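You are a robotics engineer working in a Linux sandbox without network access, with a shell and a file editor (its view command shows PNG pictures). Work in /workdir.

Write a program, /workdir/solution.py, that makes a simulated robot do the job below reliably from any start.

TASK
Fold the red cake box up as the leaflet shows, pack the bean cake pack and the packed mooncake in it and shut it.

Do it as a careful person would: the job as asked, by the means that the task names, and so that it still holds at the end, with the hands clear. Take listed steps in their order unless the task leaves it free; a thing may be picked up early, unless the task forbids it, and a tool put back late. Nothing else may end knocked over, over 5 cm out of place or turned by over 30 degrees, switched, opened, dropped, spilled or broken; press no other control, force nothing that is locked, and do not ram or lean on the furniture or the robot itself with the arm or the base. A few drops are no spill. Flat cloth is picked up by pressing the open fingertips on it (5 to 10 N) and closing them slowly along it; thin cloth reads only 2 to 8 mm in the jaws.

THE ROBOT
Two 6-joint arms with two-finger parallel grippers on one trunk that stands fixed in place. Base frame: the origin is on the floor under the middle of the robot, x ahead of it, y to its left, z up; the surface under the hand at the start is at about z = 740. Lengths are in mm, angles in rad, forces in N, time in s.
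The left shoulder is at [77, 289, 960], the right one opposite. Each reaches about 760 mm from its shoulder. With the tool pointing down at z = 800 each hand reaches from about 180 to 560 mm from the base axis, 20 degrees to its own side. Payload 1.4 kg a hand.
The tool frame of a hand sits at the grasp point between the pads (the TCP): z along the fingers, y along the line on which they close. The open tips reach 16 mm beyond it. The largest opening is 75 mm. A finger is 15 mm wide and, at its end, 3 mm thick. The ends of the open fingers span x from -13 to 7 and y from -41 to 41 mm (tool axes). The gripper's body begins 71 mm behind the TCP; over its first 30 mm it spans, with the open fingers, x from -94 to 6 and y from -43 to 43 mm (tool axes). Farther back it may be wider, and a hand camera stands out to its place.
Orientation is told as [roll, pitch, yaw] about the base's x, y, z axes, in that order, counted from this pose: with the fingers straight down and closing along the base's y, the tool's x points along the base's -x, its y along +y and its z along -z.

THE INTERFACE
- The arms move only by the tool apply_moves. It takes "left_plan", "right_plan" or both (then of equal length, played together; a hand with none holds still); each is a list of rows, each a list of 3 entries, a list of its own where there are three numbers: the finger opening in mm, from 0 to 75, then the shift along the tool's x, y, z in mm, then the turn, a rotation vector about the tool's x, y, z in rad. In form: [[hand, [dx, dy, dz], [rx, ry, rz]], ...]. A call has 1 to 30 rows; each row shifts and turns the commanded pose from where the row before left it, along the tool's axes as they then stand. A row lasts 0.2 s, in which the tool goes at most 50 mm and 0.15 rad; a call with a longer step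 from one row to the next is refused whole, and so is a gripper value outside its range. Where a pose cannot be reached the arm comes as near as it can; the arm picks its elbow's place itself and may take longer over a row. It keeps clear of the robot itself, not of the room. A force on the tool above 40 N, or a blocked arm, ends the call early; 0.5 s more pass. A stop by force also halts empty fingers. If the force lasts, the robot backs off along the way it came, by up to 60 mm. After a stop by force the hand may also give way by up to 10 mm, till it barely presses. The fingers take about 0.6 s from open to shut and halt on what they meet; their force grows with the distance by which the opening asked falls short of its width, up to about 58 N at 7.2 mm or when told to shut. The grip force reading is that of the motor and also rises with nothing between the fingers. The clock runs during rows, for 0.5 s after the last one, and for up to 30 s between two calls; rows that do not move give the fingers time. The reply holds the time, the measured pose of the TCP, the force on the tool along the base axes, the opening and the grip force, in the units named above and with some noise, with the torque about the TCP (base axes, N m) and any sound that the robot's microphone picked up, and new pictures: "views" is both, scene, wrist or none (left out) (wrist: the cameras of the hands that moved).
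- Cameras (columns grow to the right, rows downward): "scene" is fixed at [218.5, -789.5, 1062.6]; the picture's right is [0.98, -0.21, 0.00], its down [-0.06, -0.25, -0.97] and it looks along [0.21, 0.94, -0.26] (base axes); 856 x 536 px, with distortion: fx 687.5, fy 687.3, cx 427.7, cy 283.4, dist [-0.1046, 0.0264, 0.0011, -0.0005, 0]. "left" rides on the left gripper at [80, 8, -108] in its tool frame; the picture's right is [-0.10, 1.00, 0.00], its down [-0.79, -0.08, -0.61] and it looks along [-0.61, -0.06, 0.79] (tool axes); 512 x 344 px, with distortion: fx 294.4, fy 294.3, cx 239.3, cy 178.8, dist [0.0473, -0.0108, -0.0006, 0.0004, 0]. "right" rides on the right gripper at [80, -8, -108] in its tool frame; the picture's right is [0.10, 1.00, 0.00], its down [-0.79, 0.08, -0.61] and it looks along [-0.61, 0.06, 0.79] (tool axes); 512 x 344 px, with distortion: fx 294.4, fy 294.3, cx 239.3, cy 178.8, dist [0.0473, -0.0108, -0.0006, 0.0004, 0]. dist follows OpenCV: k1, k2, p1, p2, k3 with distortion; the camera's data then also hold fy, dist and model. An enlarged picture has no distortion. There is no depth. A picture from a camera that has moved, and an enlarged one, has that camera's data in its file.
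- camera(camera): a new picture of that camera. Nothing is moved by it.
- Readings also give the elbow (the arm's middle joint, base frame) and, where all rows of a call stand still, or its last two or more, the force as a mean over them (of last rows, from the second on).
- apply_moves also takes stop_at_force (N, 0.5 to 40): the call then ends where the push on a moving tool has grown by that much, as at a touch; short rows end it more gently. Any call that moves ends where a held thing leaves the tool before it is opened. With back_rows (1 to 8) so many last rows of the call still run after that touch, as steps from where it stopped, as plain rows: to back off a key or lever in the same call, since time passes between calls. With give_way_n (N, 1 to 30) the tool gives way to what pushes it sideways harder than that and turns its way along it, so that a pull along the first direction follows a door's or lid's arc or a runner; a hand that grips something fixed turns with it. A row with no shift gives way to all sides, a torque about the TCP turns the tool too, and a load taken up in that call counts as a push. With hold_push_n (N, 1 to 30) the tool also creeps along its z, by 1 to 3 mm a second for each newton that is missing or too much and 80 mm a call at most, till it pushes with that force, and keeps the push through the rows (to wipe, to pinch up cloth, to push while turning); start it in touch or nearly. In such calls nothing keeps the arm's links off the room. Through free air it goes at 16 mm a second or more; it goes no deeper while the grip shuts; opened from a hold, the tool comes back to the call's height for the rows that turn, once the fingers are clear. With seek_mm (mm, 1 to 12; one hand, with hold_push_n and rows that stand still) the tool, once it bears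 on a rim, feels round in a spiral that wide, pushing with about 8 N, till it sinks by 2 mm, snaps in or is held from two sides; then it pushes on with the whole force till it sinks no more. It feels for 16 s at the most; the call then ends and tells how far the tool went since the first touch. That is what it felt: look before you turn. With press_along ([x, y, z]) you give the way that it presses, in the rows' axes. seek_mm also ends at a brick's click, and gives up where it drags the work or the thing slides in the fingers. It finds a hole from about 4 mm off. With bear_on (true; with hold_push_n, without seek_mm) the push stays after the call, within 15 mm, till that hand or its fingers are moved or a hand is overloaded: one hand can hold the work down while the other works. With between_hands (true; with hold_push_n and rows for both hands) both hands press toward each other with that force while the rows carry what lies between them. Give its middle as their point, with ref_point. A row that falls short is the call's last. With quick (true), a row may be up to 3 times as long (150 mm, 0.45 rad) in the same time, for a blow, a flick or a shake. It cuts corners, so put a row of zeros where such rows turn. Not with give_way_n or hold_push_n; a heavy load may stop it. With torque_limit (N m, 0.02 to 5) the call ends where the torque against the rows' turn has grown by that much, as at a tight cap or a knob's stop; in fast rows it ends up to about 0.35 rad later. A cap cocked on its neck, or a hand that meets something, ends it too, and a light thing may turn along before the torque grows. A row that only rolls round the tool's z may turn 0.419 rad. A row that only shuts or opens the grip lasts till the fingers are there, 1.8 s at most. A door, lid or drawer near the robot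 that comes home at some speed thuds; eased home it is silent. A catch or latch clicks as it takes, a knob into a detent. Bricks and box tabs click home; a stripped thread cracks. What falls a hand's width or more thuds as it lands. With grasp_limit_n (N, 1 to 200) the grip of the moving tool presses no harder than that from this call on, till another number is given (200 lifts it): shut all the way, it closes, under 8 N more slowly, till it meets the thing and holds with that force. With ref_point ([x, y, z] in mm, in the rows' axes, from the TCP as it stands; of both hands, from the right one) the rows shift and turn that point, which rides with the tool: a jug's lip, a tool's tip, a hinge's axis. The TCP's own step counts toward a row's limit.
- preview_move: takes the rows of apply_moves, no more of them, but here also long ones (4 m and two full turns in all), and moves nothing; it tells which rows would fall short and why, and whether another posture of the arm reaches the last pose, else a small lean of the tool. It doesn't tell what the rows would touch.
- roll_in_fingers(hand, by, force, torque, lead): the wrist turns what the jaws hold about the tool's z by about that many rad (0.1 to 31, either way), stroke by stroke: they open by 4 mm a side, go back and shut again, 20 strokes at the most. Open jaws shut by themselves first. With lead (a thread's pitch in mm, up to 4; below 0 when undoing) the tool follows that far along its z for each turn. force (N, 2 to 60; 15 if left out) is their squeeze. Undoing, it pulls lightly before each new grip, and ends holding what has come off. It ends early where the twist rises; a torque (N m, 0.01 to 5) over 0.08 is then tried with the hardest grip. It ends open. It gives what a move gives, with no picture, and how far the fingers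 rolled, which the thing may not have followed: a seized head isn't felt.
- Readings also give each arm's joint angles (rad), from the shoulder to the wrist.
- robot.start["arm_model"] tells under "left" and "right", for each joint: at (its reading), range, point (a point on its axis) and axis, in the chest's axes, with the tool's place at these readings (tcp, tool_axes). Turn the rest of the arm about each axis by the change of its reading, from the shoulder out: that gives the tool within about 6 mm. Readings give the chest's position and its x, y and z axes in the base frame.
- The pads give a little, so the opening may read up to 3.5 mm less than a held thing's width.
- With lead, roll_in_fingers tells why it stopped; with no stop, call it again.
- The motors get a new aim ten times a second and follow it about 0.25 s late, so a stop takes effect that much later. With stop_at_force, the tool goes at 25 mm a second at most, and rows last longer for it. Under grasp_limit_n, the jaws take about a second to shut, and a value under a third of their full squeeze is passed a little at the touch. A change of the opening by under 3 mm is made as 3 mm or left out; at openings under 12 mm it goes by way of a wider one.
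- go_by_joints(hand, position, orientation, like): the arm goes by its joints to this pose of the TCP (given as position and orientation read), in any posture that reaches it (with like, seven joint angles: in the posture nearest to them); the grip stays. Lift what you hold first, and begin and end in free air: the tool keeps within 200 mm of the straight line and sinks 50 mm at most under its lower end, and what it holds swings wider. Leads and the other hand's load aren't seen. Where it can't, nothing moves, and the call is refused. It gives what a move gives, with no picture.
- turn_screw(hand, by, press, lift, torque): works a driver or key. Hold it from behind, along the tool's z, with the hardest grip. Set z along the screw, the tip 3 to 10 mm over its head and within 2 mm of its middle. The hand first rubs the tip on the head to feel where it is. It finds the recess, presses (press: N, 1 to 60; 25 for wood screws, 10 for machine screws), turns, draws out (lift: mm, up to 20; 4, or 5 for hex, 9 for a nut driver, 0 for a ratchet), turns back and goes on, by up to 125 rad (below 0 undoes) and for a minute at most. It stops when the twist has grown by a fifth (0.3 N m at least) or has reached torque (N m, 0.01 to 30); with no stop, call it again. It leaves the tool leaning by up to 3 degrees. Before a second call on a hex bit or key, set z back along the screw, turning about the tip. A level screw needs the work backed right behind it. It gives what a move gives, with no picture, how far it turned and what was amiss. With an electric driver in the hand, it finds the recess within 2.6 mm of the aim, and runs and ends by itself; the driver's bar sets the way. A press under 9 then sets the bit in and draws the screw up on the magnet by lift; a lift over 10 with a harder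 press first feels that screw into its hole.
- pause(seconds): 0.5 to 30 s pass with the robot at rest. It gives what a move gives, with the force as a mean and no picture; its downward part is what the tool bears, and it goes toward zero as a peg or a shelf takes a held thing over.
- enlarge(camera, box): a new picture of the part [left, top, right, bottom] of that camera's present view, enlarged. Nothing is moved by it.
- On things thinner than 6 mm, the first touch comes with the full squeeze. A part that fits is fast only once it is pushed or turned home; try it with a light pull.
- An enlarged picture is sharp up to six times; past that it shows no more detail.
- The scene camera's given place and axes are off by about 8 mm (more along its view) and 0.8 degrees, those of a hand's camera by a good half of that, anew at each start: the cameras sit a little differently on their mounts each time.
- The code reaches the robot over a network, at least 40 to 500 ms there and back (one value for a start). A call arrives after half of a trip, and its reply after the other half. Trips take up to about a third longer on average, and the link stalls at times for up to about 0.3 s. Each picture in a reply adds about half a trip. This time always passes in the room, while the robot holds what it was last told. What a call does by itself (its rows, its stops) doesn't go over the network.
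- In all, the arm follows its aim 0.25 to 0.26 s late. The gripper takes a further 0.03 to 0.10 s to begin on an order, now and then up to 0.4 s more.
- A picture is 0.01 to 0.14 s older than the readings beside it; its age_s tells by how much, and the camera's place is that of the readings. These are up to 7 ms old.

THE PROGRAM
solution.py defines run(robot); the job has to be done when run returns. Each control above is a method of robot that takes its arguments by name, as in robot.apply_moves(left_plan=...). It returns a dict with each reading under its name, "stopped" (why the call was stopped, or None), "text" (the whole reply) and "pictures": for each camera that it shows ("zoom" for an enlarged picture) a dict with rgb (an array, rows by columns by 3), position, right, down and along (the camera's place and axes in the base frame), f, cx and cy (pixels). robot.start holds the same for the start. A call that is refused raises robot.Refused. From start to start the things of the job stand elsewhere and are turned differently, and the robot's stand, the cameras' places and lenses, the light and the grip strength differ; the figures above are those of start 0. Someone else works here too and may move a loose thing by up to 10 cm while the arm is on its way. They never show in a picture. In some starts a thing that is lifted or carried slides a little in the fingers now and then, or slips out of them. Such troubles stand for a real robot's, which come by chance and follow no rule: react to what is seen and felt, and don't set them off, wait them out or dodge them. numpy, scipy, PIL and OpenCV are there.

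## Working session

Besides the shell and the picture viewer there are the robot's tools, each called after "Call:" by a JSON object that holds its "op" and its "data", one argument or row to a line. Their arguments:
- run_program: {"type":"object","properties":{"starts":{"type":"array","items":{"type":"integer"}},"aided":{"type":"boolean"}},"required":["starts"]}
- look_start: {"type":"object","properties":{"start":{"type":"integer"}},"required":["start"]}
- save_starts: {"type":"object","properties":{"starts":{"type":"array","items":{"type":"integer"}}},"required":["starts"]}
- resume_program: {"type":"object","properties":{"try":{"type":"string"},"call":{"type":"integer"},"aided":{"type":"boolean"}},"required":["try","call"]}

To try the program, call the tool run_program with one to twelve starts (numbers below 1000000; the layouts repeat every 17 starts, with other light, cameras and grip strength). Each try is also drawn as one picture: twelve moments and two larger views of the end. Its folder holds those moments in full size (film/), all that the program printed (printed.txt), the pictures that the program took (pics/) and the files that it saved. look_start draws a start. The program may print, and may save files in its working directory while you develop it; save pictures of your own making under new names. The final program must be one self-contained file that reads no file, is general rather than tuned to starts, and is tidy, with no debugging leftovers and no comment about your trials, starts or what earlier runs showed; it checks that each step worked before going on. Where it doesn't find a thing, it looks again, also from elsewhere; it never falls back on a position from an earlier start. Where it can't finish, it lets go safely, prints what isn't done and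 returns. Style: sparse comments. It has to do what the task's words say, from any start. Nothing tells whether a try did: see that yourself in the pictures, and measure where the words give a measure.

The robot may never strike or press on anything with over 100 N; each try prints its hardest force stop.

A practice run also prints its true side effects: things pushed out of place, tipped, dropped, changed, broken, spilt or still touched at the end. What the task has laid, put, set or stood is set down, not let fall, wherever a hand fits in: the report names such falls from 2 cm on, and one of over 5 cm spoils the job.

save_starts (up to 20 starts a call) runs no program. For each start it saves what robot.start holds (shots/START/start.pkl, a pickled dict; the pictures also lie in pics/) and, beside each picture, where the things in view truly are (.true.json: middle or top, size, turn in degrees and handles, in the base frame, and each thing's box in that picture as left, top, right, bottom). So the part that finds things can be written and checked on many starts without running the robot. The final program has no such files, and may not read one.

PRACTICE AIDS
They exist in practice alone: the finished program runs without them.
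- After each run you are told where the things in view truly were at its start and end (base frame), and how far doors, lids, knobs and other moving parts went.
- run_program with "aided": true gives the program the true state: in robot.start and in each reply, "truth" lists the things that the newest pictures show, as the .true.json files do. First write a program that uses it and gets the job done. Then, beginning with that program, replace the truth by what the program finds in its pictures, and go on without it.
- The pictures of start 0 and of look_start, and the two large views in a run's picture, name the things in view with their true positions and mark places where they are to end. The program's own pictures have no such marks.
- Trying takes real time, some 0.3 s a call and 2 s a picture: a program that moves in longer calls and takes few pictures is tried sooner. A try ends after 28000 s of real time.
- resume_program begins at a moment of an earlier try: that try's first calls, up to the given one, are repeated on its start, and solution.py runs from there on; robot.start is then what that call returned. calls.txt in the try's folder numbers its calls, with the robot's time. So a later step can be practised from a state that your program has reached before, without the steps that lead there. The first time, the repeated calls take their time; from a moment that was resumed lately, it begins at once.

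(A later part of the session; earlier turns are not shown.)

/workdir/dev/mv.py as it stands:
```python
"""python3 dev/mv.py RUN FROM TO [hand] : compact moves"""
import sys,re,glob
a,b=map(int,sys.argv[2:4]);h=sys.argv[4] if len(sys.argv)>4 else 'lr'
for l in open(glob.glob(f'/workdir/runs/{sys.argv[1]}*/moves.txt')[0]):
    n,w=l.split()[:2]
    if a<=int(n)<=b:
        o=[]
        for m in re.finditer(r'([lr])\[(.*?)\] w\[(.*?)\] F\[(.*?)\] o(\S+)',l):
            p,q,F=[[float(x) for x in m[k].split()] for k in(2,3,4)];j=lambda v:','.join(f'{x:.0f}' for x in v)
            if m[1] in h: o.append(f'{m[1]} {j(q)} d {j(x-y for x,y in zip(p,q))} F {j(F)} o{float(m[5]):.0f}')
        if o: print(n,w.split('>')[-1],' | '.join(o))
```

```bash
cd /workdir && sed -n 1,330p dev/src/d_fold.py
```

```text
# ---------------------------------------------------------------- getting ready

def survey(rig):
    """Finds the flat blank, and learns from it how the cameras sit."""
    def pictures(*views):
        shots = []
        for view in views:
            with suppress(Stopped):
                rig.go({s: [viewing(s, *view), Way()] for s in HAND})
            shots += rig.shoot()
        return shots

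    belief = rig.belief
    belief.moved([330, 0, 0], 0)
    shots = pictures((0, 15, 0, (60, 150, 0), 420), (-40, 10, 0, (20, 130, 0), 420), (20, 10, 10, (60, 300, 0), 420))
    for s in HAND:
        with suppress(Trouble):
            belief.see_fingertips([shot for shot in shots if shot.s == s])
    if not belief.find_blank(shots):
        shots = pictures((0, 0, 0, (140, 140, 0), 420), (-20, 20, 0, (-30, 200, 0), 380), (30, 5, 20, (100, 380, 0), 420))
        if not belief.find_blank(shots):
            raise Trouble('the flat box is not to be found')
    return shots


def calibrate(rig):
    """Looks at the blank from postures like those of the work, to learn each arm's errors."""
    for s in HAND:
        for view in ((-90, -20, 0, (0, -10, 0), 300), (-90, 0, 30, (60, 40, 0), 300), (-90, 10, -15, (0, 40, 0), 300),
                     (-45, 0, 0, (60, 20, 0), 240), (0, 15, 0, (50, 60, 0), 380), (30, 5, 0, (90, 80, 0), 260),
                     (30, 0, -40, (80, 20, 0), 330), (35, -12, -45, (170, 0, 45), 330), (0, -10, -15, (140, 80, 0), 260)):
            with suppress(Stopped):
                rig.go({s: [shift(viewing(s, *view), max(330 - rig.belief.place[0], 0)), Way()]})
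            rig.glance(s)
        rig.go({s: resting(s)})


def offset_to(rig, place):
    return xy_yaw(inv(rig.box) @ flat(*place))


def stands_at(rig, place, mm=15, degrees=5):
    return (np.abs(offset_to(rig, place)) < [mm, mm, degrees]).all()


def clear_of_trunk(rig):
    return np.clip(270 - rig.belief.place[0], 0, 40)


def shove(rig, place, press=8):
    """Both hands press on the flat side flaps and draw the blank along; it follows only in part."""
    offset = offset_to(rig, place)
    offset /= max(1, np.linalg.norm(offset[:2]) / 80, abs(offset[2]) / 14)
    grips = {s: leaning(s, clear_of_trunk(rig), 125, 3, 25, -80 - s * rig.belief.place[2]) for s in HAND}
    G, ways = flat(*offset * [1.3, 1.3, 1.7], 0), {}
    for s, M in grips.items():
        way = (G @ M - M)[:3, 3]
        force = 0.55 * press * way / max(np.linalg.norm(way), 10) - press * UP
        ways[s] = [M, Way(force=-press * UP), Way(force=force), Way(shift(M, *way), force), Way(force=-press * UP), Way(),
                   shift(M, *way + 70 * UP)]
    rig.go({s: [Way(shift(M, z=70), opening=0), shift(M, z=20)] for s, M in grips.items()})
    rig.go(ways, step=12)
    rig.belief.moved(xy_yaw(rig.box @ flat(*offset, 0)), 5 + 0.2 * np.linalg.norm(offset[:2]) + abs(offset[2]))
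    rig.belief.doubt(3, 'back')
    look(rig)


def drag_blank(rig, place, mm=12, degrees=5):
    ensure(rig, 'moving the blank', lambda: stands_at(rig, place, mm, degrees), lambda _: shove(rig, place), 8)


# ---------------------------------------------------------------- front and back wall

def press_on(rig, s, M, force=12, others={}):
    rig.go({s: [shift(M, z=5), Way(force=-5 * UP)], **others}, step=12)
    rig.go({s: Way(shift(M, z=rig.tip(s)[2, 3]), -force * UP)})


def lift_edge(rig, s, u, edge, length, top, lift, pitch, press):
    """Sets a pad against a flat flap's cut edge and swings the flap up by friction."""
    out = np.array([0, s, 0.0])

    def at(v, z):
        return rolled(s, [u, s * v, z], 8, pitch) @ frame(origin=-37.5 * out)

    def pad():
        return apply(rig.tip(s), 37.5 * out)[1:] * [s, 1]

    def arc(angle, clear=0):
        c, sn = cos_sin(angle)
        force = min(angle / 19, 1) * lift * (c * UP - sn * out) - 6 * (c * out + sn * UP)
        return Way(at(v - length + (length + clear) * c, z + (length + clear) * sn), force * (clear == 0))

    rig.go({s: [Way(at(edge + 10, 50), opening=75), at(edge + 9, 14), Way()]})
    rig.glance(s)
    rig.go({s: [at(edge + 8, 3), Way(at(edge + 8, 0), -3 * UP)]}, step=6)
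    z = pad()[1]
    rig.work(s, [Way(at(edge - 3, z), -3 * UP - 3 * out), Way(force=-3 * UP - 7 * out)], press, step=4)
    v, z = pad()
    if v < edge - 18:
        raise Stopped('the finger has slid over the edge')
    rig.work(s, [arc(a) for a in np.linspace(0, top, int(top / 6) + 2)], press, step=8)
    rig.work(s, [arc(top, 5), arc(top, 18), at(v + 12, z + length + 20)], press, step=10)


def bend_wing(rig, attempt):
    """A bend in the lid's left wing lets a finger get under the lid."""
    hold = leaning(RIGHT, 175, 45, 0, 30, -55)
    rig.go({LEFT: pose(198, 110, 70, 0, -8), RIGHT: Way(shift(hold, z=50), opening=0)})
    press_on(rig, RIGHT, hold)
    lift_edge(rig, LEFT, 198, 133, 56, 55 + 4 * attempt, 2, -8, 12)
    rig.go({RIGHT: [shift(hold, z=8), shift(hold, z=50)]})
    rig.belief.expect({'left wing': (18, 10)})
    rig.belief.loosen(5, 0.3)
    look(rig, 'left wing')


def bend_back(rig, attempt):
    hold, top = leaning(RIGHT, clear_of_trunk(rig), 35, 0, 32), 60 + 3 * attempt

    def wedge(v, z, force=0):
        return Way(pose(198, v, z, 18, 0, -58), np.array([0, -force, 0]), 0)

    def arc(angle, force=0, v=55):
        c, s = cos_sin(angle)
        yaw, roll = np.interp(angle, [30, 70], [18, 0]), np.interp(angle, [40, 80], [-58, -45])
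        return Way(pose(61.5 + 135 * c, v, 135 * s, yaw, 0, roll), force * np.array([-s, 0, c]))

    rig.go({RIGHT: [Way(), Way(shift(hold, z=50), opening=0)],
            LEFT: [pose(130, 200, 130, 10, -5, -30), wedge(160, 40), wedge(150, 15)]})
    rig.glance(LEFT)
    press_on(rig, RIGHT, hold, others={LEFT: [wedge(140, 6), wedge(135, 5)]})
    rig.work(LEFT, [wedge(100, 5, 1), wedge(80, 8, 2), wedge(55, 14, 3)], counter=1.3, step=8)
    rig.go({LEFT: [arc(a, 1.2) for a in np.linspace(10, top, 6)]}, step=12)
    rig.go({LEFT: [arc(a) for a in np.linspace(top - 15, 15, 3)] + [arc(15, v=160), pose(130, 200, 130, 10, -5, -30)]})
    rig.go({RIGHT: [shift(hold, z=8), shift(hold, z=60)]})
    rig.belief.expect({'back': (28, 12), 'left wing': (25, 8), 'lid': (0, 2)})
    rig.belief.loosen(8, 0.5)
    look(rig, 'back')


def bend_front(rig, attempt):
    """With the front wall held on the table, lifting the rest by the lid breaks in its crease."""
    hold, back, top = leaning(RIGHT, -98, 35, 0, 32), rig.belief['back'], 60 + 4 * attempt

    def arc(tilt, angle, force=0, v=58):
        (c, s), (c2, s2) = cos_sin(tilt), cos_sin(tilt + angle)
        yaw, roll = np.interp(tilt + angle, [45, 90], [28, 0]), np.interp(tilt + angle, [50, 90], [-60, -45])
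        return Way(pose(-61.5 + 123 * c + 90 * c2, v, max(123 * s + 90 * s2, 6), yaw, 0, roll), force * np.array([-s2, 0, c2]), 0)

    rig.go({RIGHT: [Way(), Way(shift(hold, z=50), opening=0)], LEFT: [pose(110, 200, 120, 10, 0, -35), arc(0, back - 16, v=170)]})
    press_on(rig, RIGHT, hold, others={LEFT: [arc(0, back - 16, v=100), arc(0, back - 16)]})
    rig.go({LEFT: [arc(0, back - 4)] + [arc(t, back + min(t, 22) - 4, 1) for t in np.linspace(10, top, 6)]}, step=15)
    rig.go({LEFT: [arc(t, back - 4) for t in np.linspace(top - 10, 20, 4)]}, step=20)
    rig.go({RIGHT: [shift(hold, z=z) for z in (5, 15, 30, 70)],
            LEFT: [arc(12, back - 4), arc(5, back - 6), arc(0, back - 16), arc(0, back - 16, v=170)]}, step=15)
    rig.go({LEFT: pose(90, 200, 130, 10, 0, -35)})
    rig.belief.expect({'front': (24, 10), 'back': (back - 4, 7)})
    rig.belief.loosen(10, 1)
    look(rig, 'front', 'back')


def overfold(rig, arc, angle, top, press):
    """Pushes ever harder till the wall has gone to `top`: it springs back by nearly half."""
    for force in (6, 9, 12, 14, 16, 18):
        if angle() > top - 2:
            break
        rig.work(LEFT, [arc(min(angle() + 6, top + 2), force)], press, 0, step=4)


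def raise_front(rig, attempt):
    hold, start = leaning(RIGHT, 18, 55, 0, 33), min(rig.belief['front'], 80)

    def arc(angle, force=0):
        c, s = cos_sin(angle)
        low, r = lookup(angle, [70, 100], [(20, 68), (0, 52)])
        M = pose(-61.5 - r * c - 5 * s, 45, max(r * s - low, 6) + 1.5 - 4 * min(c, 0), -90, -25)
        return Way(M, force * (angle > start + 5) * np.array([s, 0, c]), 0)

    def angle():
        u, _, z = rig.tip(LEFT)[:3, 3]
        return 180 - np.degrees(np.arctan2(z - 1.5, u + 61.5) - 4.5 / np.hypot(z, u + 61.5))

    first = arc(start).pose
    rig.go({LEFT: Way(shift(first, -12, 0, 70), opening=0), RIGHT: Way(shift(hold, z=70), opening=0)})
    press_on(rig, RIGHT, hold, 13)
    rig.go({LEFT: [shift(first, -12), shift(first, -10)]}, step=12)
    rig.work(LEFT, [arc(a, 2.5) for a in np.arange(start, 91, 10)], 13, step=8)
    rig.work(LEFT, [arc(a, 3.5) for a in range(100, 141, 10)], step=8)
    overfold(rig, arc, angle, 157 + 4 * attempt, 10)
    rig.work(LEFT, [arc(a) for a in range(140, 79, -15)] + [pose(-95, 45, 100, -90, -25)], step=12)
    rig.go({RIGHT: [shift(hold, z=6), shift(hold, z=100)]})
    rig.belief.expect({'front': (85, 12), 'left front ear': (-25, 14), 'right front ear': (-25, 14)})
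    rig.belief.doubt(5, 'back')
    rig.belief.loosen(10, 0.5)
    look(rig, 'front')


def raise_back(rig, attempt):
    hold, start = pose(-15, -125, 0, 0, 0, 38), min(rig.belief['back'], 78)

    def arc(angle, force=0, r=162, inward=0, v=60):
        c, s = cos_sin(angle)
        t = np.interp(r, [50, 162], [1, 0])
        yaw, roll = np.interp(angle, [20, 75], [35, 0]) - 25 * t, np.interp(angle, [50, 90], [-58, -45]) + 12 * t
        M = pose(61.5 + r * c + 4 * t * s, v - 10 * t, max(r * s, 6) + t * (1.5 - 4 * c), yaw, 0, roll)
        return Way(M, force * np.array([-s, 0, c]) - inward * np.array([c, 0, s]), 0)

    def angle():
        u, _, z = rig.tip(LEFT)[:3, 3]
        return np.degrees(np.arctan2(z - 1.5, u - 61.5) + 4 / np.hypot(z, u - 61.5))

    rig.go({RIGHT: [Way(shift(hold, z=110), opening=0), shift(hold, z=30)],
            LEFT: [pose(100, 200, 130, 20, 0, -40), arc(start - 12, v=170)]})
    press_on(rig, RIGHT, hold, 9)
    rig.go({LEFT: [arc(start - 12, v=100), arc(start - 12)]})
    rig.work(LEFT, [arc(a, 1.1) for a in np.linspace(start, 130, 11)], 9, step=15)
    rig.work(LEFT, [arc(132 if r > 90 else 135, 200 / r, r, 120 / r) for r in (140, 120, 100, 80, 65, 50)], 9, step=9)
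    overfold(rig, lambda a, force: arc(a, force, 50), angle, 157 + 4 * attempt, 9)
    rig.go({LEFT: [arc(a, r=r) for a, r in np.linspace((angle(), 50), (80, 150), 8)] + [arc(70, v=170)]}, step=20)
    rig.go({RIGHT: [shift(hold, z=6), shift(hold, z=110)], LEFT: [Way(), pose(40, 200, 160, 0, -5, -30)]})
    rig.belief.expect({'back': (85, 12), 'left back ear': (-25, 14), 'right back ear': (-25, 14),
                       'lid': (0, 5), 'left wing': (25, 8)})
    rig.belief.loosen(10, 0.5)
    look(rig, 'back')


# ---------------------------------------------------------------- ears and side walls

def let_go(rig):
    s = rig.holder
    if s:
        M = rig.planned(s)
        rig.go({s: shift(M, v=-3 * s)})
        rig.grip(s, 30)
        rig.go({s: [shift(M, 0, 5 * s, 42), shift(M, 0, 28 * s, 75), shift(M, 0, 85 * s, 110), resting(s)]})
        rig.holder = None
        rig.belief.loosen(8, 0.3)
        look(rig)


def hold_box(rig, s):
    """Pinches the front wall and bears down on it."""
    M = leaning(s, -61.5, 40, 38, 35)
    for _ in range(3):
        if rig.holder == s:
            return
        let_go(rig)
        rig.go({s: [Way(shift(M, 0, 30 * s, 85), opening=50), shift(M, 0, 8 * s, 40), M, Way()]}, step=15)
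        rig.grip(s, 0)
        rig.go({s: Way(shift(M, z=-1), -8 * UP)})
        rig.holder = s
        rig.belief.expect({'front': (90, 4)})
        rig.belief.loosen(5, 0.5)
        if 0.5 < rig.gap(s) < 7:
            look(rig)
        else:
            let_go(rig)
    if rig.holder != s:
        raise Trouble('holding the box')


def carry_box(rig, s, place):
    def attempt(_):
        hold_box(rig, s)
        G, M = flat(*offset_to(rig, place), 0), shift(rig.planned(s), z=1)
        rig.go({s: [M] + [between(np.eye(4), G, t) @ M for t in fractions(3)] + [Way(force=-8 * UP)],
                -s: [Way()] + [between(np.eye(4), G, t) @ rig.planned(-s) for t in fractions(3)]}, step=15)
        rig.belief.moved(place, 8)
        look(rig)

    ensure(rig, 'moving the box', lambda: stands_at(rig, place, 12, 7), attempt)


def fold_ear(rig, s, wall):
    name, end = f'{HAND[s]} {wall} ear', 1 if wall == 'back' else -1
    upright, start = rig.belief[wall] - 3, min(rig.belief[name], 60)
    turns = ([(30, 0, -58), (45, 15, -45), (45, 15, -45), (60, 15, -45)] if wall == 'back' else
             [(-115, -30, 30), (-115, -30, 30), (-105, -45, 5), (-105, -45, 0)])

    def arc(angle, clear=5, force=0, r=45, up=0):
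        F = fold({wall: upright, name: angle})[name]
        u, v, z = apply(F, [end * 79.5, s * (85 + r), -clear])
        return Way(sided(s, u, s * v, z + up, *lookup(angle, [20, 50, 120, 150], turns)), force * F[:3, 2], 0)

    via = sided(s, 20, 200, 130, 20, 0, -45) if wall == 'back' else sided(s, -50, 200, 110, -80, -15)
    outside = 90 if wall == 'back' else 68
    rig.go({s: [via, arc(start, 10, r=outside + 10, up=70), arc(start, 16, r=outside), arc(start, 16)]})
    rig.go({s: [arc(a, force=1.2) for a in np.linspace(start, 90, 9)] + [arc(a, force=1.5) for a in range(105, 160, 15)]
            + [arc(160, force=2.5)]}, step=10)
    rig.go({s: Way(shift(rig.planned(s), 8 * end, -2 * s), np.array([3.5 * end, -0.5 * s, 0]))}, step=6)
    rig.go({s: [arc(a) for a in range(130, 69, -15)] + [arc(70, 25), arc(70, 50, up=60), via]}, step=15)
    rig.belief.expect({name: (70, 35), wall: (rig.belief[wall], 4)})
    rig.belief.loosen(4, 0.5)
    look(rig, name)


def nudge_back(rig, s, way, angle):
    """The back wall's crease has some slack, within which a light push on the wing sets it."""
    start, lid, via = rig.belief['back'], rig.belief['lid'], sided(s, 40, 200, 160, 20, 0, -45)

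    def at(back, v=112):
        u, _, z = spot({'back': back, 'lid': lid}, 'lid', 196, 0, -6 * way)
        return sided(s, u, v, z, 20, 0, -50)

    rig.go({s: [Way(via, opening=0), at(start - 11 * way, 175), at(start - 11 * way)]})
    rig.go({s: [at(angle), Way()]}, step=6)
    rig.go({s: [at(angle - 10 * way), at(angle - 10 * way, 175), via]}, step=12)
    rig.belief.expect({'back': (87, 5), 'lid': (lid, 2)})
    look(rig, 'back')


def tilt_front(rig, angle):
    G = fold({'front': angle})['front'] @ inv(fold({'front': rig.belief['front']})['front'])
    rig.go({rig.holder: [Way(G @ rig.planned(rig.holder), -8 * UP), Way(force=-8 * UP)]})
    rig.belief.expect({'front': (angle, 3)})
    rig.belief.loosen(2, 0.3)
    look(rig, 'front')


def flatten_wing(rig):
    def at(wing, lid, clear=5):
        return pose(*spot({'back': 88, 'lid': lid, 'left wing': wing}, 'left wing', 198, 122, clear), 20, 0, -50)

    wing, lid, via = rig.belief['left wing'], rig.belief['lid'], pose(0, 190, 150, 20, 0, -45)
    rig.go({LEFT: [Way(via, opening=0), shift(at(wing, lid), -20, 50), at(wing, lid, 15)]})
    rig.go({LEFT: [Way(at(wing, lid), np.array([0.5, 0, 0])), Way(at(0, -14), np.array([2, 0, 0])),
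                   Way(at(-25, -20), np.array([2, -0.5, 0]))]}, step=8)
    rig.go({LEFT: [at(0, -8), at(10, -4, 20), shift(at(10, -4, 20), 0, 50), via]}, step=15)
    rig.belief.expect({'left wing': (5, 10), 'lid': (-6, 6)})
```

```bash
cd /workdir && sed -n 330,510p dev/src/d_fold.py; python3 dev/mv.py 118_start121 167 202 | cut -c1-170
```

```text
    rig.belief.expect({'left wing': (5, 10), 'lid': (-6, 6)})
    look(rig, 'left wing')


def bend_side(rig, s, attempt):
    rig.go({s: sided(s, -35, 200, 100, 0, -6)})
    lift_edge(rig, s, -35, 227.5, 68, 65, 2.8, -6, 8)
    rig.belief.expect({HAND[s] + ' inner': (18, 10), HAND[s] + ' top': (0, 3), HAND[s] + ' outer': (0, 2)})
    rig.belief.loosen(4, 0.5)
    look(rig, HAND[s] + ' inner')


SIDE, SIDE_U, SIDE_PITCH = ('outer', 'top', 'inner'), -22, -18


def on_side(s, angles, r, roll, opening=0, push=0, pull=0):
    """The inner finger's tip on the side's inner wall, r from its crease."""
    names = [f'{HAND[s]} {part}' for part in SIDE]
    F = fold(dict(zip(names, angles)))[names[2]]
    M = rolled(s, apply(F, [SIDE_U, s * (163.1 + r), -2 if opening else -3]), roll, SIDE_PITCH)
    return Way(M @ frame(origin=[0, s * (opening / 2 + min(opening, 1.5)), 0]), push * F[:3, 2] + pull * s * F[:3, 1], opening)


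def swing_side_up(rig, s):
    rig.go({s: [Way(sided(s, SIDE_U, 260, 60, 0, 0, -30), opening=0), sided(s, SIDE_U, 245, 15, 0, 0, -50)]})
    ways = [on_side(s, *way) for way in (
        ((0, 12, 30), 28, 52, 0, 1), ((15, 15, 38), 25, 50, 0, 2), ((30, 16, 36), 22, 47, 10, 2),
        ((45, 14, 33), 19, 42, 35, 2), ((60, 13, 33), 19, 38, 52, 2), ((75, 14, 33), 19, 35, 52, 2))]
    rig.work(s, [sided(s, SIDE_U, 205, 7, 0, 0, -50)] + ways, 8, 0.8, step=10, smooth=True)


def bend_outer(rig, s):
    """A first swing of the side takes the ears along, which may tip the back wall."""
    swing_side_up(rig, s)
    rig.work(s, on_side(s, (90, 14, 33), 19, 32, 52, 2), 8, 0.8, step=6)
    away = on_side(s, (35, 0, 10), 19, 40, 52).pose
    rig.work(s, [on_side(s, (60, 5, 20), 19, 38, 52), away, shift(away, 0, 55 * s, 30)], 8, step=15)
    rig.belief.expect({HAND[s] + ' outer': (42, 10), HAND[s] + ' top': (0, 3), HAND[s] + ' inner': (20, 8), 'back': (84, 6)})
    rig.belief.doubt(4, HAND[s] + ' front ear', HAND[s] + ' back ear')
    look(rig, HAND[s] + ' outer', 'back')


def roll_side(rig, s):
    """Pushing close to the crease, with a pull, makes the narrow top strip bend before the inner wall does."""
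    swing_side_up(rig, s)
    for step, ways in ((6, [((90, 17, 38), 19, 32, 52, 3, 1), ((90, 42, 48), 19, 28, 52, 8, 1.5)]),
                       (4, [((90, 70, 50), 19, 22, 52, 8, 5)]), (4, [((90, 100, 50), 20, 14, 48, 7, 7)])):
        rig.work(s, [on_side(s, *way) for way in ways], 8, 0.8, step=step, smooth=True)


def bend_top(rig, s):
    """Pushes a side that has sprung back upright, feels its way up onto the top strip and bears down on that."""
    def at(v, z, push=0, press=0, lean=30):
        return Way(leaning(s, -8, v, z, lean), np.array([0, -s * push, -press]), 0)

    rig.go({s: [at(200, 100), at(155, 42)]})
    rig.work(s, [at(125, 44, 1), at(93, 58, 2.5)], 8, 0.8, step=6)
    corner = s * rig.tip(s)[1, 3] - 10
    for z in range(70, 92, 3):
        rig.work(s, at(corner, z, 2.5), 8, 0.8, step=6)
        if s * rig.tip(s)[1, 3] < corner + 3:
            break
    z = rig.tip(s)[2, 3]
    rig.work(s, [at(corner, z - 2, 2.5, 8), at(corner - 1, z - 3, 2.5, 10, 0), at(corner - 2, z - 7, 3, 27, 0)], 8, 0.8, step=6)
    rig.work(s, [at(corner, z, 3), at(130, 65), at(160, 70), at(200, 110)], 8, step=15)


def catch_side(rig, s):
    """Gets a side that has sprung back between the jaws; the outer finger raises it."""
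    def at(v, z, roll, opening, push=0):
        M = rolled(s, [SIDE_U, s * v, z], roll, SIDE_PITCH) @ frame(origin=[0, -s * opening / 2, 0])
        return Way(M, np.array([0, -s * push, 0]), opening)

    bend_top(rig, s)
    rig.go({s: [at(200, 100, 40, 75), at(155, 42, 48, 75)]})
    rig.work(s, [at(125, 42, 48, 75, 1), at(92, 52, 40, 70, 2.5), at(92, 47, 20, 55, 2.5)], 8, 0.8, step=8, smooth=True)


def lock_side(rig, s):
    """Rolls the side's inner wall over the ears, squeezes it home and presses the tabs into their slots."""
    names, u, pitch = [f'{HAND[s]} {part}' for part in SIDE], SIDE_U, SIDE_PITCH
    rig.heard = ''
    (roll_side if rig.belief[names[1]] + rig.belief[names[2]] < 75 else catch_side)(rig, s)
    for step, ways in ((5, [((90, 95, 55), 36, 4, 46, 3, 4), ((90, 88, 60), 50, -8, 46, 3, 1)]),
                       (3, [((90, 80, 75), 50, -8, 34, 3, -2), ((90, 75, 90), 50, -8, 26, 2, -3),
                            ((90, 72, 105), 50, -7, 15, 1, -3)])):
        rig.work(s, [on_side(s, *way) for way in ways], 8, 0.8, step=step, smooth=True)
    M = sided(s, u, 85, 24, 0, pitch)
    rig.go({s: [Way(M, opening=0)] + [Way()] * 3})
    v = rig.tip(s)[1, 3]
    rig.grip(s, 0, grasp_limit_n=9)
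    rig.go({s: [Way(M, -10 * UP), Way(shift(M, z=-14), -18 * UP)]}, step=4)
    rig.go({s: shift(M, z=-10)})
    clicked, M = 'click' in rig.heard, pose(u + 12, v - 3 * s, 74, 0, pitch)
    rig.grip(s, 24 if clicked else 70, grasp_limit_n=200)
    rig.go({s: [shift(M, -8, 2 * s, -20), shift(M, z=16)]})
    if clicked:
        rig.grip(s, 0)
        rig.go({s: [M, Way(M, -4 * UP)]}, step=5)
        if rig.tip(s)[2, 3] > 62:
            rig.go({s: Way(M, -23 * UP)})
        rig.go({s: [M, shift(M, 0, 10 * s, 40)]})
        rig.locked.add(s)
        rig.belief.fix({**dict(zip(names, (90, 92, 87))), HAND[s] + ' front ear': 90, HAND[s] + ' back ear': 90})
        rig.belief.expect({'front': (90, 1.5), 'back': (90, 1.5)})
        if -s in rig.locked:
            rig.belief.fix({'front': 90, 'back': 89.5})
    else:
        rig.belief.expect({**dict(zip(names, ((50, 12), (37, 8), (65, 20)))), 'back': (rig.belief['back'], 4)})
    rig.belief.expect({'lid': (rig.belief['lid'], 3)})
    rig.belief.loosen(6, 0.5)
    look(rig)


def build_side(rig, s, place, attempt):
    """The side's top strip only passes between front and back wall while neither leans in, nor far out."""
    belief, side, aims = rig.belief, HAND[s], {1: 85, -1: 92}

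    def hold():
        carry_box(rig, -s, place)
        hold_box(rig, -s)

    def held(action, *args):
        hold()
        action(rig, *args)

    def clear_wing(most):
        ensure(rig, 'flattening the wing', lambda: s == RIGHT or belief['left wing'] < most, lambda _: held(flatten_wing))

    def upright(*walls):
        return all(85 < belief[wall] < 90.2 for wall in walls)

    def set_walls(_):
        hold()
        if not upright('back'):
            way = 1 if belief['back'] < 88 else -1
            nudge_back(rig, s, way, aims[way])
            aims[way] += np.clip(88 - belief['back'], -4, 5)
        if not upright('front'):
            tilt_front(rig, 87.5)

    clear_wing(14)
    for wall in ('back', 'front'):
        ear = f'{side} {wall} ear'
        ensure(rig, f'folding the {ear}', lambda: belief[ear] > 74, lambda _: held(fold_ear, s, wall))
    ensure(rig, f'bending the {side} side', lambda: sum(belief[f'{side} {part}'] for part in SIDE) > 13,
           lambda n: held(bend_side, s, n))
    clear_wing(7)
    if not rig.locked:
        ensure(rig, f'raising the {side} side', lambda: belief[side + ' outer'] > 25, lambda _: held(bend_outer, s))
        with suppress(Trouble):
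            ensure(rig, 'setting the walls upright', lambda: rig.holder and upright('front', 'back'), set_walls, 6)
    elif attempt:
        held(tilt_front, 87)
    hold_box(rig, -s)
    lock_side(rig, s)


def fold_box(rig):
    belief, (near, far, middle, last) = rig.belief, rig.places
    for what, crease, least, step, place in (
            ('bending the wing', 'left wing', 12, bend_wing, near), ('bending the back wall', 'back', 18, bend_back, near),
            ('bending the front wall', 'front', 16, bend_front, far), ('raising the front wall', 'front', 83, raise_front, far),
            ('raising the back wall', 'back', 83, raise_back, far)):
        def attempt(number):
            drag_blank(rig, place, 14, 7)
            step(rig, number)

        ensure(rig, what, lambda: belief[crease] > least, attempt, 5)
    for s in (RIGHT, LEFT):
        ensure(rig, f'locking the {HAND[s]} side', lambda: s in rig.locked, lambda n: build_side(rig, s, middle, n))
    carry_box(rig, RIGHT, last)
    let_go(rig)


168 raise_front l -139,45,78 d -2,-1,0 F 0,0,-1 o0 | r 18,-56,69 d -3,-1,3 F 4,2,-1 o0
169 press_on r 18,-55,5 d -5,-2,0 F 1,2,-7 o0
170 press_on r 18,-55,5 d -7,-2,-1 F 0,0,-13 o0
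171 raise_front l -136,45,8 d -4,0,0 F 2,-1,-1 o0
172 raise_front l -74,45,50 d -7,7,-1 F 4,-2,0 o0 | r 18,-55,5 d -6,-2,-2 F -1,-0,-13 o0
173 raise_front l -25,45,38 d -11,4,-3 F 4,-1,-2 o0 | r 18,-55,5 d -6,-2,-2 F -1,1,-10 o0
174 overfold l -25,45,38 d 6,6,-3 F 3,-0,-1 o0 | r 18,-55,5 d -1,-1,-1 F 0,1,-12 o0
175 overfold l -18,45,29 d 6,8,-7 F 4,-1,-2 o0 | r 18,-55,5 d 1,-3,-1 F -0,0,-9 o0
176 raise_front l -94,44,100 d -3,-1,1 F -1,-0,1 o0 | r 18,-55,5 d 1,-3,-1 F 2,2,-12 o0
177 raise_front r 18,-54,100 d 0,-3,-3 F -3,-1,2 o0
178 look l -70,188,213 d -2,2,1 F 0,-0,1 o74 | r -70,-187,213 d 0,0,2 F -0,-1,-1 o75
181 shove l -2,125,23 d -1,0,1 F 2,0,-2 o0 | r 0,-126,23 d -3,1,3 F 1,1,-2 o0
182 shove l -83,100,73 d -3,0,0 F -0,1,2 o0 | r 17,-128,73 d 1,-2,-2 F -0,0,2 o0
183 look l -70,187,213 d -4,2,-1 F 0,-0,0 o75 | r -70,-187,213 d -2,-4,-2 F -0,1,0 o75
186 shove l -2,126,23 d -2,-2,3 F 1,1,-2 o0 | r 0,-126,23 d -3,1,2 F -1,-1,-1 o0
187 shove l -59,118,73 d -1,1,1 F -0,0,0 o0 | r -7,-125,73 d -1,-2,0 F 0,0,2 o0
188 look l -70,187,213 d -2,3,0 F -2,0,0 o75 | r -70,-187,213 d -2,2,0 F -2,-2,-2 o75
191 raise_front l -90,45,119 d -4,0,-1 F 2,-1,0 o0 | r 18,-56,69 d -4,1,3 F 5,4,-1 o0
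192 press_on r 18,-55,5 d -7,0,-1 F 3,1,-5 o0
193 press_on r 18,-55,4 d -6,-3,-2 F 0,2,-14 o0
194 raise_front l -87,45,50 d -3,-1,-1 F 3,-0,-0 o0
195 raise_front l -66,45,52 d 17,1,5 F -2,-0,-1 o0 | r 18,-55,4 d -8,-2,-2 F 1,1,-14 o0
196 raise_front l -25,45,38 d 13,1,-1 F 3,0,-1 o0 | r 18,-55,4 d -6,-3,-1 F 0,2,-14 o0
197 overfold l -17,45,28 d 12,5,-5 F 1,-1,-1 o0 | r 18,-55,4 d -4,-4,-1 F -0,-0,-13 o0
198 raise_front l -94,44,100 d -2,2,1 F 0,-1,2 o0 | r 18,-55,4 d -4,-4,-1 F 2,3,-14 o0
199 raise_front r 18,-54,100 d -2,0,-2 F -2,-2,1 o0
200 look l -70,188,213 d -5,-1,0 F 1,1,1 o75 | r -70,-187,213 d -1,-1,3 F -3,-2,-1 o75
```

```bash
cd /workdir; ls; wc -l dev/src/*.py
```

```text
dev
pics
runs
shots
solution.py
start0
  225 dev/src/a_geom.py
  439 dev/src/b_see.py
  226 dev/src/c_move.py
  504 dev/src/d_fold.py
  290 dev/src/e_items.py
  141 dev/src/f_shut.py
   38 dev/src/g_run.py
 1863 total
```

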